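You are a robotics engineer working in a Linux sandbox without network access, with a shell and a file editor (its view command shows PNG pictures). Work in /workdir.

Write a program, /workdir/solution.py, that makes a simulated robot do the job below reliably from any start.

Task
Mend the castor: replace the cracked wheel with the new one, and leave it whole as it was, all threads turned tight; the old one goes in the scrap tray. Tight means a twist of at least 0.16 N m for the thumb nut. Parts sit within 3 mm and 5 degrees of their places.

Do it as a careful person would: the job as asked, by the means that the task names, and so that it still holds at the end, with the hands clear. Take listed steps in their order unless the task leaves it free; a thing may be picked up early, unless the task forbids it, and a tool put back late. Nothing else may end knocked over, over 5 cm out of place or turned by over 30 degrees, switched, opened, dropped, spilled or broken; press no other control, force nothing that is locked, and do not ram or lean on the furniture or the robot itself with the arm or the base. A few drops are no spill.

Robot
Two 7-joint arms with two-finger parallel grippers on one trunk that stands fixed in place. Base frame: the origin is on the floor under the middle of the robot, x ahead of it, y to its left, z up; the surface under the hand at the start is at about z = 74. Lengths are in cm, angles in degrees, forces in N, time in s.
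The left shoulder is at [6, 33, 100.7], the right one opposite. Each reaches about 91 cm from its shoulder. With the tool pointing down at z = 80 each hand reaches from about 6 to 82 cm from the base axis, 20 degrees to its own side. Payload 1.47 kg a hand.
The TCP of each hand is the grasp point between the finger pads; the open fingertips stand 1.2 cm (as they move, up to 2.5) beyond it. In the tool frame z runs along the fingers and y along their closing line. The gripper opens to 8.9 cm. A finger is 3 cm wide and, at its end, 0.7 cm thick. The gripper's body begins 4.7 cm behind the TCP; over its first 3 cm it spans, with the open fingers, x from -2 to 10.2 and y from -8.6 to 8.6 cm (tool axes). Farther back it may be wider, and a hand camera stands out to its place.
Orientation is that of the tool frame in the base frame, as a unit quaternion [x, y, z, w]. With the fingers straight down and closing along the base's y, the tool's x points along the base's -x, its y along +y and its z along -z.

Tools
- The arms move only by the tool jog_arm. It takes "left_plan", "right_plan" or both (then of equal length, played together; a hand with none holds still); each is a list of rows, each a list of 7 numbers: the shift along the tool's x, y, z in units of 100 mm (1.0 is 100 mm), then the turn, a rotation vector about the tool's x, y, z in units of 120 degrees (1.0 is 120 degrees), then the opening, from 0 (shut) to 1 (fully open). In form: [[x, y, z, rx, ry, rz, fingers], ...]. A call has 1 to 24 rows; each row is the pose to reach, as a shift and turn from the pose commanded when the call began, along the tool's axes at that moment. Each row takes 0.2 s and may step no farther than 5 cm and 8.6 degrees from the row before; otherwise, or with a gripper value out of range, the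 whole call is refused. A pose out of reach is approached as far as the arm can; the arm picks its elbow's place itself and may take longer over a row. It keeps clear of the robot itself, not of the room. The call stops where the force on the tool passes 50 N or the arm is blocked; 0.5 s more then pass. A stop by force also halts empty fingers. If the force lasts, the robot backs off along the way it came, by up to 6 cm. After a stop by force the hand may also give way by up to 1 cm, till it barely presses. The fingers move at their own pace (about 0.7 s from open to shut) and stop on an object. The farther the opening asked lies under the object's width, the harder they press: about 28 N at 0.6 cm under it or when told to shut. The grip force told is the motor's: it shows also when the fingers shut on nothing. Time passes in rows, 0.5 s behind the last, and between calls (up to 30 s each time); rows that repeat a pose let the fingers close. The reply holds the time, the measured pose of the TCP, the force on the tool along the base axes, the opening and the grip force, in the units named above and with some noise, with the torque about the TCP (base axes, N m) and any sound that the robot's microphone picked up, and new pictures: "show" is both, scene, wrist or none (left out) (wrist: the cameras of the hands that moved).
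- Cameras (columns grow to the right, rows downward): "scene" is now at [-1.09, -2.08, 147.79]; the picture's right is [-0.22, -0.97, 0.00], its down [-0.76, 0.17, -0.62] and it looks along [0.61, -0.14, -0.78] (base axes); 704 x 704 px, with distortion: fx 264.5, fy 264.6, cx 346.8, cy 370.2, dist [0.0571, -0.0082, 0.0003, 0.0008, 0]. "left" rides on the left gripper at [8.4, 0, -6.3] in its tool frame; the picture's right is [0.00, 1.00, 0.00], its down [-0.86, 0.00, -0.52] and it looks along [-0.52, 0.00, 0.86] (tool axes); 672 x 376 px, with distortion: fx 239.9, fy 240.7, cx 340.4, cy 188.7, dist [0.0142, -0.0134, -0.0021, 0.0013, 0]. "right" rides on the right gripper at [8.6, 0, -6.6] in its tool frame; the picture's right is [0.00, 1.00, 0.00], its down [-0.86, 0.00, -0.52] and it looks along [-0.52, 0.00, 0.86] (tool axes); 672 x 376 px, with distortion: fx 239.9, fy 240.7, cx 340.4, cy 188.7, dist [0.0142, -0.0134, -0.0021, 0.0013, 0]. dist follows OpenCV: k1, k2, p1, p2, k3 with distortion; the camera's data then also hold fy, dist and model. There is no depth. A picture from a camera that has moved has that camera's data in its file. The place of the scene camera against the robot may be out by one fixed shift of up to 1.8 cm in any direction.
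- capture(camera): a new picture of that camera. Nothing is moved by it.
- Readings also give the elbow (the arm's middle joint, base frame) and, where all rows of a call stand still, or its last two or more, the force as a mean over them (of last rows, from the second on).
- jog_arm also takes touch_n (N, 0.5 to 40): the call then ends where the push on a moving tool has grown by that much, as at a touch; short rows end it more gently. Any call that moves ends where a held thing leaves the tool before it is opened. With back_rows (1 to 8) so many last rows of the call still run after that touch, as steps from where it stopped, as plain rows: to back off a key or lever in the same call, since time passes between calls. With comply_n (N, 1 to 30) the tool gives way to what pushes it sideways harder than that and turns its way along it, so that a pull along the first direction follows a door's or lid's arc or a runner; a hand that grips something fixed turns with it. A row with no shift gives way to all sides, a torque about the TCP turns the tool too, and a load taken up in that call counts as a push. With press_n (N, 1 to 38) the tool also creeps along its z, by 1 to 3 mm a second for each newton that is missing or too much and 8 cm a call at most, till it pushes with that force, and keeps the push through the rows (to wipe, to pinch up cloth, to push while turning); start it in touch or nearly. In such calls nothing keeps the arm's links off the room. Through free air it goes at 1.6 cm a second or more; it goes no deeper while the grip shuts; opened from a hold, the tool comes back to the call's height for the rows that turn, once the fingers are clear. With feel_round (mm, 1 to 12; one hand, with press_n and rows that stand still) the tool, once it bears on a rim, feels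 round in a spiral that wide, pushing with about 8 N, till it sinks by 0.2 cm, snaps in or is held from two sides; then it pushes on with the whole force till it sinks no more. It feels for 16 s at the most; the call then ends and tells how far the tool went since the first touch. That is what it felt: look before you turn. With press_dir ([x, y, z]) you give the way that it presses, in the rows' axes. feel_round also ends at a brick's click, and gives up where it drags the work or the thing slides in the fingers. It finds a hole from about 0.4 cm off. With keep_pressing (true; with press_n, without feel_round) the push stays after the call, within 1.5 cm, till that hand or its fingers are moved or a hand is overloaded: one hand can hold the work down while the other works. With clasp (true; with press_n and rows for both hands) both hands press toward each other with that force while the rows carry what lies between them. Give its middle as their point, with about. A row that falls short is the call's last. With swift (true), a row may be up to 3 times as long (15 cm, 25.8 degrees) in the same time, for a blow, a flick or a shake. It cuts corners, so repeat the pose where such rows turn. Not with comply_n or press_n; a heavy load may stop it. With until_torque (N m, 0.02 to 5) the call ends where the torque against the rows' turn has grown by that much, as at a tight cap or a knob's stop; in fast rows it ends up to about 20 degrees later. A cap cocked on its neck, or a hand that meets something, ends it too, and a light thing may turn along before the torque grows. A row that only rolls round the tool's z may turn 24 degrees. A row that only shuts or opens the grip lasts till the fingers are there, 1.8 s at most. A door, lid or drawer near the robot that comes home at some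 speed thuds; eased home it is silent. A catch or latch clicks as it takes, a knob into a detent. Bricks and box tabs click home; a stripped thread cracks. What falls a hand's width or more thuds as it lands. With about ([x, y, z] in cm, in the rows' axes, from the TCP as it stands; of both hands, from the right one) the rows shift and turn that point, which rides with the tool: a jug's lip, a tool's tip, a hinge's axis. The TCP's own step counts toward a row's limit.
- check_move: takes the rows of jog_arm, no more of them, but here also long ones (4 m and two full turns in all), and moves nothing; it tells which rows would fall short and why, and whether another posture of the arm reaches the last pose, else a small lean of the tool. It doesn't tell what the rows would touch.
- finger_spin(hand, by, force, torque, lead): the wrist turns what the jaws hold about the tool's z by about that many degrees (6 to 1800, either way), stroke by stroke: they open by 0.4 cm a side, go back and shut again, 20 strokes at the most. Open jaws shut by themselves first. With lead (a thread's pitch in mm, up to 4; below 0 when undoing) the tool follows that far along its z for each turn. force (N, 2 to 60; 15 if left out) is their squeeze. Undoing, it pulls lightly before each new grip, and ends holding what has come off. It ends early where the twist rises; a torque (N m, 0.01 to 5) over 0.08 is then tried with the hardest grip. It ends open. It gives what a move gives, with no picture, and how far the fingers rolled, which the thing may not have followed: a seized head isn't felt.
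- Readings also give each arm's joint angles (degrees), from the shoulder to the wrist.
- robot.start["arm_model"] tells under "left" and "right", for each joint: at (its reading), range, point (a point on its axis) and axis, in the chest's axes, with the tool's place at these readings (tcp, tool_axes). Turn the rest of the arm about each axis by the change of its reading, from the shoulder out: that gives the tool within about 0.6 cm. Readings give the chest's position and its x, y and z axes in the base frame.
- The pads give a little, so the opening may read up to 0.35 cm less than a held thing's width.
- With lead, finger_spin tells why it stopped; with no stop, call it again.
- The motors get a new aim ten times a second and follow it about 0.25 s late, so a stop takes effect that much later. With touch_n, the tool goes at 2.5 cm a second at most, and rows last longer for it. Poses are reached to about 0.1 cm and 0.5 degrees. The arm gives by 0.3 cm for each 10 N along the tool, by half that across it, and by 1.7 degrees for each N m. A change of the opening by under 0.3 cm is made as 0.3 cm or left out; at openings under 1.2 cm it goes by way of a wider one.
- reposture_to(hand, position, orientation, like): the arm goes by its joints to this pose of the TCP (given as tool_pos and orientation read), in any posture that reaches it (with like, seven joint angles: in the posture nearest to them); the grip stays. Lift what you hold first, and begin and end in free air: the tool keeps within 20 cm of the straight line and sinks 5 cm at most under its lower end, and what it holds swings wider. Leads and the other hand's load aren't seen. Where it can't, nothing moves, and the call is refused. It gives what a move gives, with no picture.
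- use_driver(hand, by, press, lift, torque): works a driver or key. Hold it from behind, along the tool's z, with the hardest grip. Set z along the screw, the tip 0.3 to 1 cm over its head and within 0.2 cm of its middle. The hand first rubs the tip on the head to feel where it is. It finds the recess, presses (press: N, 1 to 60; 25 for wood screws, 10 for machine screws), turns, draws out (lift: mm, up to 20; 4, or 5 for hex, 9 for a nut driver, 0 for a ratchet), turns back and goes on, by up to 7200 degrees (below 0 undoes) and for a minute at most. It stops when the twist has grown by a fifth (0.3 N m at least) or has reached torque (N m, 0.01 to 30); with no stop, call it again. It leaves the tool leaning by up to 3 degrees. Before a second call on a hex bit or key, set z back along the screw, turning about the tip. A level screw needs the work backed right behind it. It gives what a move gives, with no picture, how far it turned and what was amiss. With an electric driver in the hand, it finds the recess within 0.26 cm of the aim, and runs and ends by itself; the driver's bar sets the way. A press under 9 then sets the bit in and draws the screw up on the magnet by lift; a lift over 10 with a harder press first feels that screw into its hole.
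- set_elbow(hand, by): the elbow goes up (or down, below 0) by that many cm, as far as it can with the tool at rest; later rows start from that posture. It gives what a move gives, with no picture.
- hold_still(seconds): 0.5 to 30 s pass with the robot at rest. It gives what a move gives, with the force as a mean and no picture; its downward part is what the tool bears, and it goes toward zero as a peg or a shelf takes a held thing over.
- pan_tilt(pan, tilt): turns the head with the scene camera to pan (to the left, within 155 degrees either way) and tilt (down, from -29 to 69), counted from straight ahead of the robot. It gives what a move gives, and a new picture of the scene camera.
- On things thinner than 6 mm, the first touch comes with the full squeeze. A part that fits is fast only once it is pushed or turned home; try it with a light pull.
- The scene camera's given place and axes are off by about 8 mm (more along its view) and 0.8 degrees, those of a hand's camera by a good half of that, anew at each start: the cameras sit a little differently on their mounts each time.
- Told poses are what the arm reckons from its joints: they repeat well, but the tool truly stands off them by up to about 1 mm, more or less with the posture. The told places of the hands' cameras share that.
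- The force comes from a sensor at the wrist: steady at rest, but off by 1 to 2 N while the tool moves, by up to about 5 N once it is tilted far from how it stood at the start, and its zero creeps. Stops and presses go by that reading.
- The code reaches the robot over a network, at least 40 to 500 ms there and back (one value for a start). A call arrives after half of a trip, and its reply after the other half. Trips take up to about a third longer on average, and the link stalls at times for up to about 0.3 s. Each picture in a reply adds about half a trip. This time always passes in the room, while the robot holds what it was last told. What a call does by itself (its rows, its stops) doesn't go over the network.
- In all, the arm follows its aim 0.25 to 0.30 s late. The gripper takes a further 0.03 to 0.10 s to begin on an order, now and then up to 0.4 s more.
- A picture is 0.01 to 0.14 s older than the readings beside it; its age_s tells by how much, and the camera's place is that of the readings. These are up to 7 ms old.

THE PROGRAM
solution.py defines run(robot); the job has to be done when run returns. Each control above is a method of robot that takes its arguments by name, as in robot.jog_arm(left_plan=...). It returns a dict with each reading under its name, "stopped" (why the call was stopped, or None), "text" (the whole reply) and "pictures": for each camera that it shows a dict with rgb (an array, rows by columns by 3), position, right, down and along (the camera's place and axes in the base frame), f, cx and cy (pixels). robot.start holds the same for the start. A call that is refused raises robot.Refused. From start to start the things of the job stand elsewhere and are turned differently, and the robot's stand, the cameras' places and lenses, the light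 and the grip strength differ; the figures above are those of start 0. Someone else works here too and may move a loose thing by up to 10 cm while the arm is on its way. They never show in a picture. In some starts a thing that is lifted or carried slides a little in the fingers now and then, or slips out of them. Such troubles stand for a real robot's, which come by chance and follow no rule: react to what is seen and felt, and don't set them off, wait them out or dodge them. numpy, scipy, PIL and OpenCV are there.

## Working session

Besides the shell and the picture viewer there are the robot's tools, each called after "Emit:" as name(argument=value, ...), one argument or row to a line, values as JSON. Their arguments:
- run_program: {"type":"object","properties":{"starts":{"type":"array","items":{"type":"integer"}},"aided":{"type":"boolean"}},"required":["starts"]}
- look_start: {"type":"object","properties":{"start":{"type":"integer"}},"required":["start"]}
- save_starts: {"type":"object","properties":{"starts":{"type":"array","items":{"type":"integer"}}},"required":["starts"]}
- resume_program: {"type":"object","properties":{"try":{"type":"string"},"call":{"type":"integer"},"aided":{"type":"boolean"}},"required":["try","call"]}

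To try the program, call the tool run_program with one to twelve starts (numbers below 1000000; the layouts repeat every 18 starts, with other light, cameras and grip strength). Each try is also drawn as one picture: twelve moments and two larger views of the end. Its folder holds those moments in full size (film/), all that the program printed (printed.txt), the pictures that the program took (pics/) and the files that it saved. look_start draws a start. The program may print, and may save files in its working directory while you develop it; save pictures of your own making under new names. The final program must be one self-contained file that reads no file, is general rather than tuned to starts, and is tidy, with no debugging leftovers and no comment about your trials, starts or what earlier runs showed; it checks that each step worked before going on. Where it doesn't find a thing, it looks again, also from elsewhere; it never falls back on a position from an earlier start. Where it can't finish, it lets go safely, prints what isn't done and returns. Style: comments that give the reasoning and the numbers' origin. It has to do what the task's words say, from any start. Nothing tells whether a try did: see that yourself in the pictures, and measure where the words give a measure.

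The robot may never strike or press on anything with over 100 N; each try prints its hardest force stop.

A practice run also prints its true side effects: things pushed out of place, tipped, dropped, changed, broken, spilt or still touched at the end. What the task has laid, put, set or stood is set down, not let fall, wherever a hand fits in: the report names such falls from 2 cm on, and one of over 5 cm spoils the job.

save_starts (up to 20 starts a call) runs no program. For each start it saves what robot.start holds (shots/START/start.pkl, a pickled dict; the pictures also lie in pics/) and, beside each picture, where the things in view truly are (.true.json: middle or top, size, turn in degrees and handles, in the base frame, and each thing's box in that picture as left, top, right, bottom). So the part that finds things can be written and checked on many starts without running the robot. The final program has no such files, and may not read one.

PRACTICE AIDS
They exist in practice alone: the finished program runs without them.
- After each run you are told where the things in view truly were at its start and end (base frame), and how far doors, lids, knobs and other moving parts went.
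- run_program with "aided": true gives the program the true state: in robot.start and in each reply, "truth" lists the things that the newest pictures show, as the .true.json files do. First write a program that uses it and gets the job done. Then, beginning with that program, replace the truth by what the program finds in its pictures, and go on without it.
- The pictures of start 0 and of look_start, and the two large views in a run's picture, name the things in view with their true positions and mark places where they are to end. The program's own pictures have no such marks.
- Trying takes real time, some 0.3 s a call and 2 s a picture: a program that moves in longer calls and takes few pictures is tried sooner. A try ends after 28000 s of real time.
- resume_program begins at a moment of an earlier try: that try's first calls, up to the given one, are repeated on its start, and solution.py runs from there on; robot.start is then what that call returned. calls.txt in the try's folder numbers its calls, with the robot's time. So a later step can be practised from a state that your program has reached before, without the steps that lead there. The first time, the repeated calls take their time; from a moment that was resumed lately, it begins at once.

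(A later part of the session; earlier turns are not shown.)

```bash
cd /workdir; sed -n 1,330p dev/p3_job.py
```

```text
# ------------------------------------------------------------------------ the job

WHEELS = (OLD, NEW)
BUILD_ORDER = (NEW, COLLAR, NUT, CAP)
TIGHT = 0.25       # N m; half as much again as asked, for the wrist sensor's noise.
NUT_TRAVEL = 0.9   # From where its thread begins to where it is tight: six turns.
HOVER = 15.5       # Over the table, the TCP's height at which open fingers clear the cap by 1 cm,
TRAVEL = 18.8      # and that at which a held wheel clears the axle by as much.


class Job:
    def __init__(self, robot):
        self.robot = robot
        self.hands = [Hand(robot, "left"), Hand(robot, "right")]
        self.table = TABLE
        self.head_view, self.head_shift = None, np.zeros(3)
        self.axle = self.stand = self.worker = self.tray = None
        self.place = {}      # The last known pose of each part that no hand holds.
        self.unsure = set()  # Parts that may have left that place.
        self.fast = set()    # Parts that are screwed or pushed home again.
        self.tried = {}      # For each part, the tool's poses that haven't got it.

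    # ---- what is known

    def level(self, point, height):
        return at_height(point, self.table + height)

    def seat(self, part):
        return Pose(self.level(self.axle, part.seat))

    def on_axle(self, pose):
        return apart(pose.at, self.axle) < 0.6 and pose.at[2] > self.table + 4

    @property
    def stack(self):
        """The parts on the axle, from the bottom up."""
        return sorted((part for part, pose in self.place.items() if self.on_axle(pose)),
                      key=lambda part: self.place[part].at[2])

    @property
    def strays(self):
        """Small parts that have fallen where the castor's wheel is, or will be, in the way."""
        return [part for part, pose in self.place.items()
                if part not in WHEELS and not self.on_axle(pose) and apart(pose.at, self.axle) < 10.5]

    def gap_under(self, part):
        return self.place[part].at[2] - self.seat(part).at[2]

    @property
    def in_order(self):
        """Whether the axle holds the beginning of the mended stack, each part well down
        and the right way up."""
        stack = self.stack
        return tuple(stack) == BUILD_ORDER[:len(stack)] and all(
            self.gap_under(part) < 0.5 + NUT_TRAVEL * (part is NUT) and self.place[part].tilt < 90
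            for part in stack)

    @property
    def scrapped(self):
        """Flat on the tray's floor the wheel has 1.7 cm of play to each side."""
        pose = self.place.get(OLD)
        return bool(pose and self.tray and apart(pose.at, self.tray.at) < 3 and pose.tilt < 5
                    and pose.at[2] < self.table + TRAY_FLOOR + OLD.half + 0.6)

    def nearer(self, point):
        return min(self.hands, key=lambda hand: apart(hand.shoulder, point))

    def hand_for(self, point, wished):
        """The wished hand, unless that is nearly stretched there and the other is nearer."""
        return min(self.hands, key=lambda hand: max(apart(hand.shoulder, point), REACH - 3) - 2 * (hand is wished))

    # ---- getting about

    def rise(self, hand):
        if hand.aim.at[2] < self.table + TRAVEL - 0.3:
            hand.go(self.level(hand.aim.at, TRAVEL), rest=0)

    def parking(self, hand):
        """Out to its own side, clear of the work and of the head's view."""
        point = self.level([54, 50 * hand.side], 32)
        return Pose(point, hand.facing(point))

    def untwist(self, hand):
        """Go by the joints to the parking place, high up because such a way sags.  With the
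        elbow right over the arm's line, no joint nears its stop later."""
        goal = self.parking(hand)
        hand.move(at_height(hand.aim.at, goal.at[2]))
        hand.read(self.robot.reposture_to(hand=hand.name, position=goal.at.tolist(),
                                          orientation=goal.rot.as_quat().tolist(),
                                          like=[-20, 10, 0, 90, 0, 80, ROLL - 180]))
        hand.aim = hand.pose

    def fly(self, hand, goal):
        """Go to a pose above the work, passing over everything on the table.  A long turn
        is begun on the way and ended there, so that it goes the right way round."""
        if hand.twisted:
            self.untwist(hand)
        wound = hand.joints[6] + 180
        angle = hand.roll(goal) - wound
        if apart(hand.aim.at, goal.at) > 4 or abs(angle) > 100:
            self.rise(hand)
            over = at_height(goal.at, max(goal.at[2], self.table + TRAVEL))
            if abs(angle) > 100:
                hand.go(over, hand.facing(over, wound + 70 * np.sign(angle)), rest=0)
                hand.roll_to(hand.roll(goal))
            if over[2] > goal.at[2] + 0.3:
                hand.go(over, goal.rot, rest=0)
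        hand.go(goal.at, goal.rot)

    def park(self, hand):
        goal = self.parking(hand)
        if np.linalg.norm(hand.aim.at - goal.at) > 3:
            self.rise(hand)
            hand.opening = FULL_OPEN
            self.fly(hand, goal)
        if abs(hand.joints[2]) > 45:
            with suppress(self.robot.Refused):
                self.untwist(hand)

    def make_room(self, hand=None):
        """Park the empty hands, except this one."""
        for other in self.hands:
            if other is not hand and not other.part:
                self.park(other)

    def travel(self, hand, goal):
        """Only one hand is ever over the work."""
        self.make_room(hand)
        self.fly(hand, goal)

    def hover(self, hand, point, roll):
        """A picture from above a point, or from as near as the reach and the leaflet allow."""
        if hand.opening < FULL_OPEN:
            self.rise(hand)
            hand.open(FULL_OPEN)
        out = at_height([min(point[0], self.axle[0] + 8), point[1]], 0) - at_height(hand.shoulder, 0)
        point = self.level(hand.shoulder + unit(out) * np.clip(np.linalg.norm(out), 28, REACH), HOVER)
        self.travel(hand, Pose(point, hand.facing(point, roll)))
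        return hand.look()

    # ---- measuring the castor

    def overview(self, pan=0, tilt=50):
        self.make_room()
        picture = self.robot.pan_tilt(pan=pan, tilt=tilt)["pictures"]["scene"]
        self.head_view = View(picture, np.add(picture["position"], self.head_shift))

    def spot_castor(self, view, grid, doubt=0):
        """doubt: how much nearer or farther the camera may be than it is told to be."""
        return spot_wheel(view, grid, self.table + OLD.seat + OLD.half + np.arange(-doubt, doubt + 1), OLD)

    def calibrate(self, hand, views, spread):
        """Find the camera's true mount, and how far off the castor's place is, from views
        at several rolls: the mount's error turns with the hand, the castor doesn't."""
        things = [(COVERED_WHEEL, self.seat(OLD)), (NUT.shape, self.seat(NUT)), (CAP.shape, self.seat(CAP))]

        def model(x):
            for view in views:
                view.set_mount(x[:6])
            return [(shape, Pose(pose.at + x[6:])) for shape, pose in things]

        x, share = fit(views, model, [*hand.mount, 0, 0, 0], [0.6, 0.6, 1, 0.6, 0.6, 0.6, *spread],
                       (20, 10, 5, 2.5, 2))
        if share < 0.5:
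            raise Snag(f"the {hand.name} camera's views of the castor don't agree")
        hand.mount = x[:6]
        return x[6:]

    def feel_cap(self):
        """The height of the cap's top, felt with the shut fingers."""
        hand = self.worker
        above = self.level(self.axle, CAP.seat + CAP.half + tip_length(0) + 1.5)
        self.travel(hand, Pose(above, hand.facing(above)))
        hand.open(0.0)
        if not hand.touch(-2.5 * UP, speed=0.6):
            raise Snag("the fingers didn't meet the cap")
        return hand.pose.at[2] - tip_length(0)

    def measure_castor(self):
        """Place the axle to a fraction of a millimetre, and the table with it."""
        for pan, tilt in ((0, 50), (20, 45), (-20, 45), (0, 35)):
            self.overview(pan, tilt)
            self.axle = rough = self.spot_castor(self.head_view, Grid((20, -70), (95, 70), 0.4))
            if rough is not None:
                break
        else:
            raise Snag("the castor isn't to be seen")
        # Where both reach it alike, the left hand works: the new wheel lies on its side.
        self.worker, helper = sorted(self.hands, key=lambda hand: apart(hand.shoulder, rough) - hand.side / 2)
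        for roll in (ROLL, ROLL - 50, ROLL + 50):
            views = [self.hover(self.worker, rough - [3, 0, 0], roll)]
            closer = self.spot_castor(views[0], Grid(rough - 15, rough + 15, 0.25), doubt=2)
            if closer is not None:
                break
        else:
            raise Snag("the castor isn't where the head saw it")
        self.axle = closer
        views += [self.hover(self.worker, self.axle, roll) for roll in (170, 110, 50)]
        self.axle = self.axle + self.calibrate(self.worker, views, (1, 1, 0.3))
        self.table = self.feel_cap() - CAP.seat - CAP.half
        self.axle = self.axle + self.calibrate(self.worker, views, (1, 1, 1e-4))
        more = [self.hover(helper, self.axle, roll) for roll in (40, 80, 120)]
        self.calibrate(helper, more, (0.02, 0.02, 1e-4))
        self.stand = spot_stand(views + more, self.level(self.axle, 0))
        self.head_shift = at_height(self.axle - rough, 0)
        self.place = {part: self.seat(part) for part in (OLD, COLLAR, NUT, CAP)}

    # ---- finding loose things

    def plausible(self, point):
        """Over the table's free part, short of the leaflet with its drawings of the parts."""
        return (12 < point[0] < self.axle[0] + 16 and abs(point[1] - self.axle[1]) < 70
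                and -1 < point[2] - self.table < 16)

    def spot(self, view, part, near, within):
        """Rough places of a part in one view, the nearest first."""
        if part in WHEELS:
            grid = Grid(near - within, near + within, 0.25 + within / 400)
            at = spot_wheel(view, grid, self.table + np.array([3.8, 5.4, 7.0, 8.6]), part)
            places = [] if at is None else [at]
        else:
            places = []
            for ray, distance in spot_blobs(view, part):
                low, high = (self.table + np.array([part.half, 13]) - view.at[2]) / min(ray[2], -0.1)
                if 0.6 * high < distance < 1.7 * low:
                    places.append(view.at + ray * (low if distance > 0.8 * low else max(distance, high)))
        return sorted((at for at in places if self.plausible(at) and apart(at, near) < within),
                      key=lambda at: apart(at, near))

    def likelihood(self, view, part, pose):
        """A small part's outline is much the same in several poses.  It can't be inside
        the table, and most likely stands on it or on the axle."""
        if part in WHEELS:
            return 0.0
        gap = pose.place(part.shape.corners)[:, 2].min() - self.table
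        stands = abs(gap) < 0.2 or (self.on_axle(pose) and pose.tilt < 8)
        upended = part is CAP and abs(pose.axis[2]) > 0.9 and shows_bore(view, pose.at) != (pose.tilt > 90)
        return 0.1 * stands + 0.03 * (pose.tilt < 8) - (gap < -0.3) - upended

    def measure(self, views, part, near):
        """A part's pose from two views, or None."""
        if part in WHEELS:
            # Kept level, the fit isn't drawn to the inner edge of the shiny rim.
            starts = [(Pose(at), lean) for at in self.spot(views[-1], part, near, 14) for lean in (10, 1e-3)]
        else:
            starts = [(Pose(at, rot), 10) for at in cross_blobs(views, part) if self.plausible(at)
                      for rot in part.lies]
        fits = [fit_pose(views, part.shape, start, (1, 1, 1), lean) for start, lean in starts]
        pose, share = max(fits, key=lambda pair: pair[1] + self.likelihood(views[-1], part, pair[0]),
                          default=(None, 0))
        if share < 0.45:
            return None
        # Only the cap shows which way up it is.  The others lie as they did, or else upright.
        if part is not CAP and pose.axis @ (self.place.get(part, Pose(near)).axis + 0.3 * UP) < 0:
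            pose = Pose(pose.at, pose.rot * DOWN)
        if 8 < pose.tilt < 172:
            return pose
        flat = Rotation.identity() if pose.tilt < 90 else DOWN
        if self.on_axle(pose):
            return Pose(at_height(self.axle, pose.at[2]), flat)
        if abs(pose.at[2] - self.table - part.half) < 0.25:
            pose = Pose(self.level(pose.at, part.half), flat)
            return fit_pose(views, part.shape, pose, (1, 1, 1e-4), 1e-3)[0]
        return pose

    def locate(self, hand, part, guess):
        """Look for a part round a guess, from up to three sides."""
        for roll in (ROLL - 55, ROLL + 35, ROLL + 125):
            view = self.hover(hand, guess, roll)
            for at in self.spot(view, part, guess, 22)[:1]:
                first = view if apart(at, guess) < 4 else self.hover(hand, at, roll)
                pose = self.measure([first, self.hover(hand, at, roll + 55)], part, at)
                if pose:
                    return pose
        return None

    def guesses(self, part):
        """Where it last was; where the head sees it; then the table, bit by bit."""
        if part in self.place:
            yield self.place[part].at
        self.overview()
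        yield from self.spot(self.head_view, part, self.axle, 70)[:3]
        for step in ((0, 0), (-22, 0), (0, 24), (0, -24), (-24, 32), (-24, -32)):
            yield self.axle + [*step, 0]

    def find(self, part, wished):
        """Measure where a part is, with the wished hand if that reaches it.  Gives the
        hand that was used, whose errors then cancel in the grip."""
        for guess in self.guesses(part):
            hand = self.hand_for(guess, wished)
            pose = self.locate(hand, part, guess)
            if pose:
                self.place[part] = pose
                self.unsure.discard(part)
                return hand
        if part in WHEELS or not self.stack:
            raise Lost(f"the {part.name} is nowhere to be seen")
        self.place[part] = Pose(self.level(self.axle, part.half))
        self.unsure.discard(part)
        raise Snag(f"the {part.name} must have fallen through the wheel's spokes")

    def spot_tray(self):
        grid = Grid((15, -75), (self.axle[0] + 30, 75), 0.4)
        for pan in (-25, 25, 0):
            guess, cover = spot_tray(self.head_view, grid, self.table)
            if cover > 0.3:  # With the wheel in it, half of it is still red.
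                return fit_tray([self.head_view], guess, (6, 3, 2))[0]
            self.overview(pan)
        raise Snag("the tray isn't to be seen")

    def find_tray(self):
        """Measure the tray with an empty hand: a held wheel fills the camera's view."""
        at = self.spot_tray().at
        hand = self.nearer(at)
        views = [self.hover(hand, at, roll) for roll in (ROLL - 55, ROLL)]
        guess, _ = spot_tray(views[-1], Grid(at - 30, at + 30, 0.4), self.table)
        tray, share = fit_tray(views, guess, (24, 12, 6, 3))
        if share < 0.2 or apart(tray.at, at) > 3:
            raise Snag("the tray isn't where the head saw it")
        self.tray = tray

    def free_spot(self, part, wish, hands):
        """The bare place nearest to a wish that has room for a part and the fingers."""
        grid = Grid(self.axle - [45, 45, 0], self.axle + [5, 45, 0], 0.5)
        free = bare(self.head_view.plan(grid, self.table))
        free &= grid.away(self.axle) > (10 if part in WHEELS else 13)  # Room for the hand's body.
        for other, pose in self.place.items():
            free &= grid.away(pose.at) > other.radius
```

```bash
cd /workdir; sed -n 331,800p dev/p3_job.py
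```

```text
        room = cv2.distanceTransform(np.pad(free, 1).astype(np.uint8), cv2.DIST_L2, 5)[1:-1, 1:-1] * grid.cell
        cost = grid.away(wish) + 10 * np.maximum(0, part.radius + 4.5 - room)
        for hand in hands:
            cost += 10 * np.maximum(0, np.abs(grid.away(hand.shoulder) - 48) - 14)
        return grid.best(-cost, self.table)[0]

    # ---- handling parts

    def obstacles(self, part):
        """Points on all that the hand has to keep clear of when it takes this part.
        A grip on the axle is always clear of the castor itself."""
        stacked = part in self.stack
        points = [np.zeros((0, 3)) if stacked else self.stand.place(STAND)]
        if self.tray:
            corners = self.tray.place(rounded_square(TRAY_HALF - 0.3, TRAY_RIM))
            points += [corners + share * (np.roll(corners, 1, 0) - corners) for share in np.arange(0, 1, 0.1)]
        for other, pose in self.place.items():
            if other is not part and not (stacked and other in self.stack):
                radii = (other.radius, 5.6, 1.8) if other in WHEELS else (other.radius,)  # Tyre, rim, hub.
                points += [pose.place(circle(radius, z)) for radius in radii for z in (0, other.half)]
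        return np.vstack(points)

    @staticmethod
    def clash(tool, part, obstacles):
        """How deep the deepest obstacle lies inside the hand, with some room to spare."""
        x, y, z = tool.rot.inv().apply(obstacles - tool.at).T
        fingers = np.min([1.7 - abs(x), part.width / 2 + 2.2 - z.clip(max=0) * 0.8 - abs(y),
                          tip_length(part.width) + 0.1 - z], axis=0)
        body = np.min([6.8 - abs(x - 4.1), 9.3 - abs(y), -4 - z], axis=0)
        wrist = np.minimum(5 - np.hypot(x, y), -7 - z)
        return np.max([fingers, body, wrist], initial=0)

    def grip_pose(self, hand, part, roll, lean, aside):
        """The tool's pose with the lower corner of the fingertips just clear of what the
        part stands on.  The part is well inside the pads, which are 2.6 cm wide, and
        toward the corner that is the lower one now or when it is set down."""
        pose = self.place[part]
        rot = hand.facing(pose.at, roll, lean)
        on_face = abs(pose.axis[2]) > 0.7
        normal, tips = (pose.axis * np.sign(pose.axis[2]), part.tips) if on_face else (UP, CAP.tips)
        nx, _, nz = rot.inv().apply(normal)
        swing = np.clip(hold_of(Pose(pose.at, rot), pose)[2], *LEANS)
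        x = 0 if part in self.stack else np.clip(swing / 120 - 1.5 * nx + aside, -0.7, 0.7)
        z = tip_length(part.width) + (0.5 - 1.3 * abs(nx) - x * nx) / min(nz, -0.3)
        return Pose(pose.at + normal * (tips + 0.5) - rot.apply([x, 0, z]), rot)

    def way_out(self, part, tool):
        """From a grip back into free air: along the tool, but straight up from the axle."""
        way = UP if self.on_axle(self.place[part]) else -tool.axis
        return way * min((self.table + HOVER + 1.5 - tool.at[2]) / way[2], 14)

    def plan_grip(self, hand, part, goal=None):
        """The plainest grip that the arm reaches, that keeps clear of the neighbours, that
        hasn't failed yet, and with which the part can be brought upright to the goal."""
        pose, obstacles = self.place[part], self.obstacles(part)
        rolls = range(30, 331, 15)
        if 8 < pose.tilt < 165:
            # The pads close square to its axis.  The cap, as long as wide, also goes by its ends.
            square = hand.side * (heading(pose.axis) - hand.bearing(pose.at))
            rolls = (square + np.arange(0, 360, 90 if part is CAP and pose.tilt > 80 else 180)) % 360
        leans = [0] if part in self.stack else range(LEANS[0], LEANS[1] + 1, 5)

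        def judge(roll, lean, aside):
            tool = self.grip_pose(hand, part, roll, lean, aside)
            hold, before = hold_of(tool, pose), tool.at + self.way_out(part, tool)
            fails = (not 25 < roll < 335) + sum(not hand.reaches(Pose(at, tool.rot))
                                                for at in (tool.at, before, self.level(before, TRAVEL)))
            again = sum(apart(tool.at, old.at) < 2 and (tool.rot.inv() * old.rot).magnitude() < 0.4
                        for old in self.tried.get(part, []))
            short = goal is not None and not self.can_carry(hand, hold, goal)
            shallow = max(0, hold[1] - tip_length(part.width))
            # Set down within 30 degrees of upright, a part settles on its foot.
            unrighted = max(0, leftover(hold) - 30)
            return (1000 * fails + 200 * (self.clash(tool, part, obstacles) + shallow) + 100 * short
                    + 60 * again + 2 * unrighted + min(abs(hold[2]), 45) + abs(lean) / 2
                    + 10 * abs(aside) + abs(roll - ROLL) / 20), tool

        cost, tool = min((judge(*grip) for grip in product(rolls, leans, (0, -0.6, 0.6))),
                         key=lambda pair: pair[0])
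        if cost > 1000:
            raise Snag(f"the {part.name} is out of reach")
        return tool

    def reach_for(self, hand, part, tool):
        """Bring the half-open fingers round a part, feeling their way.  Gives the way back."""
        way = self.way_out(part, tool)
        self.rise(hand)
        hand.opening = part.width + 1.8
        self.travel(hand, Pose(tool.at + way, tool.rot))
        if not hand.touch(tool.at + 2.5 * unit(way) - hand.aim.at, 4, speed=2.5):
            hand.touch(tool.at - hand.aim.at, speed=1.5)
        if np.linalg.norm(hand.pose.at - tool.at) > 0.45:
            raise Snag(f"the fingers met something on their way to the {part.name}")
        return way

    def pick(self, hand, part, goal=None):
        pose = self.place[part]
        self.unsure.add(part)
        self.fast.discard(part)
        tool = self.plan_grip(hand, part, goal)
        self.tried.setdefault(part, []).append(tool)
        way_out = self.reach_for(hand, part, tool)
        if part is NUT and self.on_axle(pose):
            pose = self.unscrew(hand)
        hand.grip(part, pose)
        del self.place[part], self.tried[part]
        self.unsure.discard(part)
        if self.on_axle(pose):
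            self.draw_off(hand)
        else:
            hand.check_hold(fresh=True)
            hand.go(hand.aim.at + unit(way_out), speed=5, rest=0)
            hand.go(hand.aim.at + way_out - unit(way_out), speed=10, rest=0)

    @staticmethod
    def carry_pose(hand, hold, point):
        """The tool's pose that has a part so held upright, or as nearly as can be, with its
        middle at point."""
        rot = hand.facing(point, ROLL, np.clip(hold[2], *LEANS))
        return Pose(point - rot.apply([hold[0], 0, hold[1]]), rot)

    def can_carry(self, hand, hold, point):
        """Whether a part so held can be brought to a point with the fingers about upright."""
        tool = self.carry_pose(hand, hold, point)
        return (abs(hold[2]) < 12 and abs(hold[0]) < 1
                and hand.reaches(Pose(self.level(tool.at, TRAVEL), tool.rot)))

    def carry(self, hand, point):
        """Bring the held part high over a point, and see how it sits by now."""
        tool = self.carry_pose(hand, hand.hold, point)
        self.travel(hand, Pose(self.level(tool.at, TRAVEL), tool.rot))
        return hand.check_hold()

    def let_go(self, hand):
        part = hand.part
        self.place[part] = hand.carried
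        hand.open(part.width + 1.8)
        hand.go(hand.aim.at + 2 * UP, speed=5, rest=0)
        self.rise(hand)

    def put_down(self, hand, spot):
        """Lower the held part onto the surface at spot, and let go once it bears."""
        part = hand.part
        seen = self.carry(hand, spot)
        tilt = np.radians(leftover(hand.hold))
        height = part.half * abs(np.cos(tilt)) + part.radius * np.sin(tilt)
        tool = self.carry_pose(hand, hand.hold, spot + height * UP)
        hand.go(at_height(tool.at, hand.aim.at[2]), tool.rot, rest=0)
        # A leaning finger's corner may touch first, and an unseen part may have slid.
        slack = 0.6 + np.sin(np.radians(180 - tool.tilt)) + (not seen)
        if not hand.touch((tool.at[2] + slack + 0.4 - hand.aim.at[2]) * UP, 4, speed=2.5):
            hand.touch(-(slack + 1.4) * UP)
        if hand.pose.at[2] > tool.at[2] + slack:
            raise Snag(f"something is in the way of the {part.name}")
        if hand.carried.tilt > 5 or not seen:
            self.unsure.add(part)
        self.let_go(hand)

    def put_away(self, hand):
        """Wheels go where both hands reach them; small parts beside that place."""
        part = hand.part
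        if part in WHEELS:
            spot = self.free_spot(part, [self.axle[0] - 22, 0], self.hands)
        else:
            spot = self.free_spot(part, self.axle + [-17, 12 * self.worker.side, 0], [hand, self.worker])
        self.put_down(hand, spot)

    def set_aside(self, part):
        hand = self.worker if part in self.stack else self.find(part, self.worker)
        self.pick(hand, part)
        self.put_away(hand)

    def fetch(self, part, hand, goal):
        """Get a part into this hand, held so that it can go to the goal.  Tells whether
        it is; otherwise it has been laid where, and as, that hand can take it."""
        taker = self.worker
        if part not in self.stack:
            taker = self.find(part, hand)
            if (part in self.stack + self.strays or (part is OLD and self.scrapped)
                    or taker is not self.hand_for(self.place[part].at, hand)):
                return False
        self.pick(taker, part, goal if taker is hand else None)
        if taker is hand and self.can_carry(hand, hand.hold, goal):
            return True
        self.put_away(taker)
        return False

    # ---- stripping the axle

    def unscrew(self, hand):
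        """Turn the nut off, at two turns or so to a call; gives its pose."""
        hold = hold_of(hand.pose, self.place[NUT])
        for _ in range(7):
            hand.spin(-900)
            if "come off" in hand.text:
                return held_pose(hand.pose, hold)
        raise Snag("the nut doesn't come off")

    def draw_off(self, hand):
        """Slide the held part up and off the axle, easing any jam."""
        part = hand.part
        for _ in range(5):
            rest = self.table + AXLE_TOP + 1.0 + part.half - hand.carried.at[2]
            # The cap lets go at about 10 N.
            if not hand.touch(rest * UP, 20 if part is CAP else 10, speed=1 if part is CAP else 2.5):
                return
            hand.move(hand.aim.at - 0.1 * UP + at_height(hand.force, 0) * 0.02)
        raise Snag(f"the {part.name} jams on the axle")

    def scrap(self):
        """The cracked wheel goes into the tray, by way of the table if that takes both hands."""
        hand = self.nearer(self.spot_tray().at)
        if hand is self.worker or OLD not in self.stack:
            self.find_tray()
            goal = self.level(self.tray.at, TRAY_FLOOR)
        else:
            goal = None
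        if not self.scrapped and self.fetch(OLD, hand, goal):
            self.put_down(hand, goal)
            self.unsure.add(OLD)
            self.find(OLD, hand)

    # ---- building up

    def thread_on(self, hand):
        """Slide the held part down the axle till it bears on what is below."""
        part = hand.part
        top = self.level(self.axle, AXLE_TOP + part.half)  # Resting on the axle's end.
        seen = self.carry(hand, top)
        for _ in range(4):
            if not (seen and self.can_carry(hand, hand.hold, top)):
                raise Snag(f"the {part.name} sits badly in the fingers")
            tool = self.carry_pose(hand, hand.hold, top + 0.6 * UP)
            hand.go(tool.at, tool.rot, speed=10, rest=2)
            hand.check_hold()
            tool = self.carry_pose(hand, hand.hold, top + 0.4 * UP)
            hand.go(tool.at, tool.rot)
            if hand.touch(-0.95 * UP, speed=0.6):
                # Feeling round finds the hole from 3 mm; farther off it would tip the part.
                if hand.check_hold() and apart(hand.carried.at, self.axle) < 0.25:
                    hand.press(8, feel_round=2.5)
            if hand.check_hold() and hand.carried.at[2] < top[2] - 0.35:
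                break
            hand.go(at_height(hand.aim.at, tool.at[2] + 0.6), speed=5)
            seen = hand.check_hold()
        else:
            raise Snag(f"the {part.name} doesn't find the axle")
        end = self.seat(part).at[2] + NUT_TRAVEL * (part is NUT)
        for _ in range(4):
            left = hand.carried.at[2] - end
            if left > 0.8:
                hand.touch((0.6 - left) * UP, 5, speed=2)
            hand.press(8)
            if hand.carried.at[2] < end + 0.3:
                return
        raise Snag(f"the {part.name} sticks on the axle")

    def screw_down(self, hand):
        """Turn the nut till it bites on the collar.  Both its faces look alike, but upside
        down it drops past the thread and then turns freely."""
        pose = self.place[NUT]
        dropped = self.gap_under(NUT) < 0.2
        self.reach_for(hand, NUT, self.plan_grip(hand, NUT))
        self.unsure.add(NUT)
        for _ in range(1 if dropped else 4):
            hand.spin(900, torque=TIGHT)
            if "torque asked for" in hand.text and hand.width > NUT.width:
                self.find(NUT, hand)
                if NUT in self.stack and self.gap_under(NUT) < 0.3:
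                    return
                raise Snag("the nut is stuck above the collar")
        if dropped:
            self.place[NUT] = Pose(pose.at, DOWN)
        raise Snag("the nut doesn't get tight")

    def snap_on(self, hand):
        """Push the cap home with the shut fingers, then try it with a light pull."""
        self.unsure.add(CAP)
        for newtons in (22, 34):
            self.feel_cap()
            hand.press(newtons)
            self.reach_for(hand, CAP, self.plan_grip(hand, CAP))
            hand.grip(CAP, self.place[CAP])
            holds = hand.touch(0.6 * UP, speed=0.4)
            if not holds:
                hand.touch(-1.0 * UP, speed=0.6)
            self.let_go(hand)
            if holds:
                self.unsure.discard(CAP)
                return
        raise Snag("the cap doesn't snap home")

    def fasten(self):
        for part in self.stack:
            if part in (NUT, CAP) and part not in self.fast:
                (self.screw_down if part is NUT else self.snap_on)(self.worker)
                self.fast.add(part)

    def put_on(self, part):
        hand = self.worker
        if self.fetch(part, hand, self.axle):
            self.thread_on(hand)
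            self.unsure.add(part)
            self.let_go(hand)
            self.find(part, hand)

    # ---- the course of the job

    def still_scrapped(self):
        """A last look with the head, in case someone has shifted the tray or the wheel."""
        tray = self.spot_tray()
        if any(apart(at, tray.at) < 4 for at in self.spot(self.head_view, OLD, tray.at, 14)):
            return True
        self.find_tray()
        self.find(OLD, self.nearer(tray.at))
        return self.scrapped

    def step(self):
        """Do the next thing that is due.  Tells whether all is done."""
        if not self.place:
            self.measure_castor()
        self.overview()
        holders = [hand for hand in self.hands if hand.part]
        if holders:
            self.put_away(holders[0])
            return False
        for part in list(self.unsure):
            self.find(part, self.worker)
        stack, strays = self.stack, self.strays
        # A stray on top of the wheel is taken from there; else the wheel has to come off.
        loose = [part for part in strays if not stack or (
            self.place[part].at[2] > self.table + NEW.seat and len(self.tried.get(part, [])) < 3)]
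        if loose:
            self.set_aside(loose[0])
        elif (strays or not self.in_order) and stack[-1] is not OLD:
            self.set_aside(stack[-1])
        elif not self.scrapped:
            self.scrap()
        elif len(self.stack) < len(BUILD_ORDER):
            self.fasten()
            self.put_on(BUILD_ORDER[len(self.stack)])
            if self.in_order:
                self.fasten()
        else:
            self.fasten()
            return self.still_scrapped()
        return False

    def back_off(self):
        """After a snag: leave go of a part that is on the axle, and lift the hands clear."""
        for hand in self.hands:
            part = hand.part
            if part:
                pose = hand.carried
                if hand.has_lost or (self.on_axle(pose) and pose.at[2] - part.half < self.table + AXLE_TOP - 0.4):
                    self.place[part], hand.part = pose, None
                    self.unsure.add(part)
            if not hand.part:
                hand.open(min(hand.width + 1.8, FULL_OPEN))
            if hand.aim.at[2] < self.table + TRAVEL - 0.3:
                hand.touch(self.level(hand.aim.at, TRAVEL) - hand.aim.at, 15, speed=2.5)

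    def undone(self):
        stack = self.stack if self.in_order else []
        return (["the cracked wheel isn't in the tray"] * (not self.scrapped)
                + [f"the {part.name} isn't fitted" for part in BUILD_ORDER
                   if part not in stack or (part in (NUT, CAP) and part not in self.fast)])

    def run(self):
        troubles = (Snag, self.robot.Refused)
        why = "too many steps"
        for _ in range(36):  # Without a snag the job takes ten.
            try:
                if self.step():
                    self.make_room()
                    print("Done: the castor is mended and the cracked wheel is in the tray.")
                    return
            except Lost as lost:
                why = lost
                break
            except troubles as snag:
                why = snag
                with suppress(*troubles):
                    self.back_off()
        for hand in self.hands:
            with suppress(*troubles):
                if hand.part:
                    self.put_away(hand)
                self.park(hand)
        print(f"Not done ({why}):", "; ".join(self.undone()))


def run(robot):
    Job(robot).run()
```

```bash
cd /workdir; cat dev/p1_vision.py
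```

```text
"""Mend the castor: strip the axle, scrap the cracked wheel, and build it up again.

From the bottom up the axle carries a spacer (which stays), the wheel, a brass
collar, a blue thumb nut and a red push-on cap, as the leaflet shows.  Every part
is found by fitting its outline to the pictures of the hand cameras, which are
first calibrated on the work itself.  Lengths are in cm, angles in degrees.
"""
from contextlib import suppress
from dataclasses import dataclass
from itertools import product

import cv2
import numpy as np
from scipy.ndimage import gaussian_filter1d, map_coordinates
from scipy.optimize import least_squares
from scipy.spatial.transform import Rotation

UP = np.array([0.0, 0.0, 1.0])
TABLE = 74.0  # The task's rough figure; a touch on the cap replaces it.


class Snag(Exception):
    """A step didn't work out; the state is looked at afresh and the step redone."""


class Lost(Exception):
    """A part can't be found anywhere, so the job can't be finished."""


def unit(v):
    return np.asarray(v, float) / np.linalg.norm(v)


def turn(axis, degrees):
    return Rotation.from_rotvec(unit(axis) * degrees, degrees=True)


def heading(v):
    return np.degrees(np.arctan2(v[1], v[0]))


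def apart(a, b):
    """The distance of two points seen from above."""
    return float(np.hypot(a[0] - b[0], a[1] - b[1]))


def at_height(point, z):
    return np.array([point[0], point[1], z], float)


@dataclass
class Pose:
    """A thing's middle and its rotation; the thing's own z is its axis."""
    at: np.ndarray
    rot: Rotation = Rotation.identity()

    @property
    def axis(self):
        return self.rot.apply(UP)

    @property
    def tilt(self):
        return float(np.degrees(np.arccos(np.clip(self.axis[2], -1, 1))))

    def place(self, points):
        return points @ self.rot.as_matrix().T + self.at


# ---------------------------------------------------------------------- pictures

class View:
    """A picture, balanced so that the table is neutral grey, and its camera."""

    def __init__(self, picture, origin=None, mount=np.zeros(6)):
        rgb = picture["rgb"].astype(np.float32)
        few = rgb[::4, ::4].reshape(-1, 3)
        high = few.max(1)
        grey = few[(few.min(1) > 0.7 * high) & (high > 50) & (high < 240)]
        self.rgb = rgb * (120 / np.median(grey, axis=0)) if len(grey) else rgb
        self.origin = np.array(picture["position"] if origin is None else origin, float)
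        self.told_axes = Rotation.from_matrix(
            np.column_stack([picture["right"], picture["down"], picture["along"]]))
        self.focal = np.array([picture["f"], picture.get("fy", picture["f"])])
        self.middle = np.array([picture["cx"], picture["cy"]])
        self.dist = np.array(picture.get("dist", np.zeros(5)), float)
        self.set_mount(mount)

    def set_mount(self, mount):
        """mount: the lens's offset from the origin, then its twist, in camera axes."""
        self.at = self.origin + self.told_axes.apply(mount[:3])
        self.axes = (self.told_axes * Rotation.from_rotvec(mount[3:], degrees=True)).as_matrix()

    def project(self, points):
        local = (points - self.at) @ self.axes
        depth = np.maximum(local[..., 2], 1e-3)
        x, y = local[..., 0] / depth, local[..., 1] / depth
        k1, k2, p1, p2, k3 = self.dist
        r2 = np.minimum(x * x + y * y, 4.0)  # The lens model folds back beyond the corners.
        gain = 1 + r2 * (k1 + r2 * (k2 + r2 * k3))
        u = x * gain + 2 * p1 * x * y + p2 * (r2 + 2 * x * x)
        v = y * gain + 2 * p2 * x * y + p1 * (r2 + 2 * y * y)
        return np.stack([u, v], -1) * self.focal + self.middle

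    def ray(self, pixel):
        seen = (np.array(pixel, float) - self.middle) / self.focal
        x, y = cv2.undistortPoints(seen.reshape(1, 1, 2), np.eye(3), self.dist)[0, 0]
        return self.axes @ unit([x, y, 1.0])

    def colours(self, pixels):
        """The colours at these pixels; NaN outside the picture."""
        where = [pixels[..., 1], pixels[..., 0]]
        return np.stack([map_coordinates(self.rgb[..., c], where, order=1, cval=np.nan)
                         for c in range(3)], -1)

    def plan(self, grid, z):
        """The picture as seen from straight above, for things at height z."""
        return self.colours(self.project(grid.points(z)))


class Grid:
    """A rectangle of the table top, in square cells."""

    def __init__(self, low, high, cell):
        self.cell = cell
        self.x, self.y = np.meshgrid(np.arange(low[0], high[0], cell),
                                     np.arange(low[1], high[1], cell), indexing="ij")

    def points(self, z):
        return np.dstack([self.x, self.y, np.full_like(self.x, z)])

    def away(self, point):
        return np.hypot(self.x - point[0], self.y - point[1])

    def best(self, score, z):
        cell = np.unravel_index(np.argmax(score), score.shape)
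        return np.array([self.x[cell], self.y[cell], z]), float(score[cell])


def tint(strong, weak, ratio):
    """How far one channel outweighs another; from 1 on a pixel has the colour.  Ratios
    hold in the fingers' shadow too, and the added 8 keeps the grain of black out."""
    return np.log((strong + 8) / (weak + 8)) / np.log(ratio)


def red(c):
    return tint(c[..., 0], np.maximum(c[..., 2], 2 * c[..., 1] - c[..., 2]), 1.5)


def blue(c):
    return tint(c[..., 2], c[..., 0], 1.45)


def brass(c):
    return tint(c[..., 1], c[..., 2], 1.9)  # Brass has 2.3 or more, the wooden base 1.6.


def wood(c):
    return np.minimum(tint(c[..., 0], c[..., 2], 2.0), tint(c[..., 1], c[..., 2], 1.4))


def bare(c):
    """The table top, in light or in soft shadow."""
    low, high = c.min(-1), c.max(-1)
    return (low > 0.85 * high) & (low > 65) & (high < 175)


# ------------------------------------------------------------------------ shapes

def circle(radius, z, count=40):
    angle = np.arange(count) * 2 * np.pi / count
    return np.column_stack([radius * np.cos(angle), radius * np.sin(angle), np.full(count, z)])


def find_edges(view, pixels, normals, width, suits):
    """Search up to width px along each normal for the sharpest change of colour
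    that suits(colour 2 px inside, colour 2 px outside).  Gives places and hits."""
    along = np.arange(-width - 2.5, width + 2.6, 0.5)
    line = view.colours(pixels[:, None] + normals[:, None] * along[:, None])
    line = gaussian_filter1d(line, 1.0, axis=1, mode="nearest")
    change = np.linalg.norm(line[:, 5:-3] - line[:, 3:-5], axis=2)
    before, here, after = change[:, :-2], change[:, 1:-1], change[:, 2:]
    peak = (here >= before) & (here >= after) & (here > 4)
    score = np.where(peak & suits(line[:, 1:-9], line[:, 9:-1]), here, 0)
    best = np.arange(len(pixels)), score.argmax(1)
    # The top of the parabola through the peak gives a tenth of a pixel.
    bend = np.minimum(before[best] - 2 * here[best] + after[best], -1e-6)
    shift = along[5:-5][best[1]] + 0.25 * (before[best] - after[best]) / bend
    return pixels + normals * shift[:, None], score[best] > 0


class Solid:
    """A convex thing of one colour, known by its outline."""

    def __init__(self, corners, hue):
        self.corners, self.hue = np.vstack(corners), hue

    def marks(self, view, pose, width):
        """Points of the outline (own axes), where they show, normals, and hits."""
        pixels = view.project(pose.place(self.corners))
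        hull = cv2.convexHull(pixels.astype(np.float32), returnPoints=False)[:, 0]
        start, end = hull, np.roll(hull, -1)
        sides = pixels[end] - pixels[start]
        lengths = np.maximum(np.linalg.norm(sides, axis=1), 1e-9)
        run = np.cumsum(lengths)
        count = int(np.clip(run[-1] / 2, 24, 160))
        way = (np.arange(count) + 0.5) * run[-1] / count
        side = np.searchsorted(run, way)
        rest = ((run[side] - way) / lengths[side])[:, None]
        points = self.corners[start[side]] * rest + self.corners[end[side]] * (1 - rest)
        normals = sides[side][:, ::-1] * [1, -1] / lengths[side][:, None]
        seen, hit = find_edges(view, view.project(pose.place(points)), normals, width, self.edge)
        return points, seen, normals, hit

    def edge(self, inner, outer):
        """Outside, the colour is gone; or it is black, into which the colour bleeds."""
        black = outer.max(-1) < np.minimum(40, 0.45 * inner.max(-1))
        return (self.hue(inner) > 0.7) & (black | (self.hue(outer) < np.minimum(1, self.hue(inner) - 0.4)))


class Pinched(Solid):
    """A small part between the pads.  Its flanks blend with their reflection there and
    are left out.  It lies in shadow, which sets the red cap off from the red tray."""

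    def marks(self, view, pose, width):
        marks = super().marks(view, pose, width)
        return [column[np.abs(marks[2][:, 0]) < 0.7] for column in marks]

    def edge(self, inner, outer):
        before_tray = (self.hue is red) & (red(inner) > 1) & (outer[..., 0] > 1.6 * inner[..., 0])
        return super().edge(inner, outer) | before_tray


class Wheel:
    """A wheel, known by the circle where tyre and black rim meet, and by the steel
    bearing in its black hub.  The figures are from calibrated close-ups."""
    RIM, BEARING, TOP = 6.03, 1.33, 1.88

    def __init__(self, bearing=True):
        self.circles = [(circle(self.RIM, self.TOP, 120), self.tyre_edge)]
        if bearing:
            self.circles.append((circle(self.BEARING, self.TOP, 40), self.bearing_edge))

    @staticmethod
    def tyre_edge(inner, outer):
        return ((outer[..., 0] > 1.8 * inner[..., 0] + 10) & (inner.max(-1) < 85)
                & (outer[..., 0] > 0.9 * outer[..., 2]) & (outer[..., 1] > 0.7 * outer[..., 0]))

    @staticmethod
    def bearing_edge(inner, outer):
        return inner.min(-1) > 1.3 * outer.max(-1) + 3

    def marks(self, view, pose, width):
        found = []
        for points, suits in self.circles:
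            pixels = view.project(pose.place(points))
            ahead = np.roll(pixels, -1, 0) - np.roll(pixels, 1, 0)
            normals = ahead[:, ::-1] * [1, -1] / (np.linalg.norm(ahead, axis=1)[:, None] + 1e-9)
            normals *= np.sign(((pixels - pixels.mean(0)) * normals).sum())
            seen, hit = find_edges(view, pixels, normals, width, suits)
            found.append((points, seen, normals, hit))
        return [np.concatenate(column) for column in zip(*found)]


def fit(views, model, start, spread, widths=(10, 5, 2.5, 2)):
    """Adjust the numbers x, from start, till the shapes that model(x) lists as
    (shape, pose) lie on their edges in all views.  spread tells how far off each
    number may be at the start.  Gives x and the share of the outlines that agree
    to about a pixel."""
    start = np.array(start, float)

    def misses(x, marks):
        poses = [pose for _, pose in model(x)]
        return np.concatenate([
            ((view.project(poses[k].place(points[hit])) - seen[hit]) * normals[hit]).sum(1)
            for view, k, (points, seen, normals, hit) in marks])

    def costs(x, marks, scale):
        """Stray edges count for little (Cauchy's loss); what was known counts in full."""
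        miss = misses(x, marks) / scale
        return np.append(np.sign(miss) * scale * np.sqrt(np.log1p(miss ** 2)), (x - start) / spread)

    x = start
    for width in widths:
        marks = [(view, k, shape.marks(view, pose, width))
                 for k, (shape, pose) in enumerate(model(x)) for view in views]
        x = least_squares(costs, x, args=(marks, max(0.5, width / 4)), max_nfev=15).x
    total = sum(len(mark[0]) for _, _, mark in marks)
    return x, float(np.exp(-0.5 * misses(x, marks) ** 2).sum() / total)


def fit_pose(views, shape, guess, shift, lean, widths=(10, 5, 2.5, 2)):
    """Fit one thing near a guess; shift (x, y, z) and lean tell what is uncertain."""
    def pose(x):
        return Pose(guess.at + x[:3], guess.rot * Rotation.from_rotvec([*x[3:], 0], degrees=True))

    x, share = fit(views, lambda x: [(shape, pose(x))], np.zeros(5), [*shift, lean, lean], widths)
    return pose(x), share


@dataclass(eq=False)
class Part:
    name: str
    shape: object
    width: float   # Where the fingers take it.
    half: float    # Half its height.
    seat: float    # Its middle over the table when it is fitted.
    radius: float  # Its size on the table.
    tips: float    # The fingertips' place along its axis, from its middle.

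    @property
    def held_shape(self):
        return Pinched(self.shape.corners, self.shape.hue) if isinstance(self.shape, Solid) else self.shape

    @property
    def lies(self):
        """The ways in which a small part may come to rest."""
        sides = [turn(UP, yaw) * turn([0, 1, 0], 90) for yaw in range(0, 360 if self is CAP else 180, 45)]
        return [Rotation.identity(), *sides] + [turn([0, 1, 0], 180)] * (self is CAP)


# Sizes are measured in close-ups and by touch.  Small parts are taken with the tips
# 1.5 mm over their underside; wheels by the hub, 1.5 mm over the spokes.
CAP = Part("cap", Solid([circle(1.04, -0.9), circle(1.04, 0.57), circle(0.84, 0.75),
                         circle(0.42, 0.88)], red), 2.07, 0.9, 12.5, 1.05, -0.75)
NUT = Part("thumb nut", Solid([circle(1.84, -0.67), circle(1.84, 0.67)], blue),
           3.6, 0.7, 10.4, 1.85, -0.55)
COLLAR = Part("collar", Solid([circle(1.4, -0.55), circle(1.4, 0.55)], brass),
              2.8, 0.55, 9.15, 1.4, -0.4)
OLD = Part("cracked wheel", Wheel(), 3.6, 1.9, 6.7, 8.0, 0.8)
NEW = Part("new wheel", Wheel(), 3.6, 1.9, 6.7, 8.0, 0.8)
COVERED_WHEEL = Wheel(bearing=False)
AXLE_TOP = 12.6  # Over the table.
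PITCH = 1.5      # mm; the nut rises by this much for each turn.


def slab(half, first, last, z):
    """Points all over a level rectangle."""
    return np.array(list(product(np.linspace(first, last, 16), np.linspace(-half, half, 7), [z])))


# The castor's stand, with x from the axle along the fork: its wooden board, and all tops.
BOARD = slab(4.1, -4.1, 16.7, 1.8)
STAND = np.vstack([BOARD, slab(1.8, -1.8, 10, 3.6), slab(2.2, 10, 15.2, 6.3),
                   *(circle(0.5, z, 4) for z in np.linspace(4.6, AXLE_TOP, 9))])


def rounded_square(half, z, corner=1.2):
    arc = circle(corner, z, 16)
    arc[:, :2] += np.sign(arc[:, :2].round(6)) * (half - corner)
    return arc


TRAY_HALF, TRAY_RIM, TRAY_FLOOR = 10.25, 3.0, 0.4
TRAY = Solid([rounded_square(TRAY_HALF, TRAY_RIM), rounded_square(TRAY_HALF - 0.3, 0.0)], red)


# ------------------------------------------------------------ rough search for things

def ring_score(view, grid, z, part):
    """How well a ring of this wheel's tyre round a dark rim, topped at z, fits each cell."""
    plan = np.nan_to_num(view.plan(grid, z)).astype(np.float32)
    light = np.log(plan[..., 0] + 20)
    warmth = (plan[..., 0] - plan[..., 2]) / (plan[..., 0] + 20)

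    def round_about(layer, radius):
        return np.array([cv2.warpAffine(layer, np.array([[1, 0, -y], [0, 1, -x]]), layer.shape[::-1],
                                        borderMode=cv2.BORDER_REPLICATE)
                         for x, y, _ in circle(radius / grid.cell, 0, 16)])

    # The lower quartile round the ring forgives a finger in the way, but not a mere arc.
    contrast = np.quantile(round_about(light, 6.6) - round_about(light, 5.4), 0.25, axis=0)
    tan = np.median(round_about(warmth, 6.7), axis=0) > 0.15
    return np.where(tan == (part is OLD), contrast, 0)


def spot_wheel(view, grid, tops, part):
    """The middle of a wheel whose top is at about one of these heights, or None."""
    at, score = max((grid.best(ring_score(view, grid, top, part), top - part.half) for top in tops),
                    key=lambda pair: pair[1])
    return at if score > 0.3 else None  # The right wheel scores about 0.6, anything else under 0.25.


def spot_stand(views, foot):
    """The stand's turn about the axle's foot that puts the rim of its board on most wood
    and least bare table."""
    rim = BOARD[abs(BOARD[:, 1]) > 2.5] * [1, 0.85, 1]

    def votes(pose):
        colours = np.vstack([view.colours(view.project(pose.place(rim))) for view in views])
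        return np.sum(wood(colours) > 1) - np.sum(bare(colours))

    return max((Pose(foot, turn(UP, yaw)) for yaw in range(0, 360, 2)), key=votes)


def spot_tray(view, grid, table):
    """The square of the tray's size that covers most red and least bare table."""
    plan = view.plan(grid, table + TRAY_RIM)
    votes = (red(plan) > 1).astype(np.float32) - bare(plan)
    size = int(3 * TRAY_HALF / grid.cell) | 1
    found = []
    for yaw in range(0, 90, 6):
        corners = turn(UP, yaw).apply(rounded_square(TRAY_HALF, 0))[:, 1::-1] / grid.cell + size // 2
        mask = cv2.fillConvexPoly(np.zeros((size, size), np.float32), corners.round().astype(np.int32), 1)
        score = cv2.filter2D(votes, -1, mask / mask.sum(), borderType=cv2.BORDER_CONSTANT)
        middle, share = grid.best(score, table)
        found.append((Pose(middle, turn(UP, yaw)), share))
    return max(found, key=lambda pair: pair[1])


def fit_tray(views, guess, widths):
    def pose(x):
        return Pose(guess.at + [x[0], x[1], 0], turn(UP, x[2]) * guess.rot)

    x, share = fit(views, lambda x: [(TRAY, pose(x))], np.zeros(3), [3, 3, 10], widths)
    return pose(x), share


def shows_bore(view, at):
    """Whether the cap that stands there is upside down: its bore is under half as bright."""
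    points = at + CAP.half * UP + np.vstack([np.zeros(3), circle(0.75, 0, 8)])
    light = view.colours(view.project(points))[:, 0]
    return light[0] < 0.7 * np.median(light[1:])


def spot_blobs(view, part):
    """Patches of a small part's colour, each as a ray and the distance at which the
    part would look that large."""
    mask = (part.shape.hue(view.rgb) > 1).astype(np.uint8)
    mask = cv2.morphologyEx(mask, cv2.MORPH_OPEN, np.ones((2, 2)))
    area = 2.2 * part.radius * (part.radius + part.half)  # Its outline, seen aslant.
    blobs = []
    for contour in cv2.findContours(mask, cv2.RETR_EXTERNAL, cv2.CHAIN_APPROX_NONE)[0]:
        hull = cv2.convexHull(contour)
        moments = cv2.moments(hull)
        if moments["m00"] >= 4:
            ray = view.ray(np.array([moments["m10"], moments["m01"]]) / moments["m00"] - 0.5)
            pixels = moments["m00"] + cv2.arcLength(hull, True) / 2
            slant = ray @ view.axes[:, 2]
            blobs.append((ray, view.focal[0] * np.sqrt(area / (pixels * slant ** 3))))
    return blobs


def cross_blobs(views, part):
    """The points where such rays of two views meet, at about the right distance."""
    a, b = views
    points = []
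    for (ray_a, size_a), (ray_b, size_b) in product(spot_blobs(a, part), spot_blobs(b, part)):
        ranges = np.linalg.lstsq(np.column_stack([ray_a, -ray_b]), b.at - a.at, rcond=None)[0]
        ends = np.array([a.at + ranges[0] * ray_a, b.at + ranges[1] * ray_b])
        if np.linalg.norm(ends[0] - ends[1]) < 0.8 and all(abs(ranges / [size_a, size_b] - 1) < 0.45):
            points.append(ends.mean(0))
    return points
```

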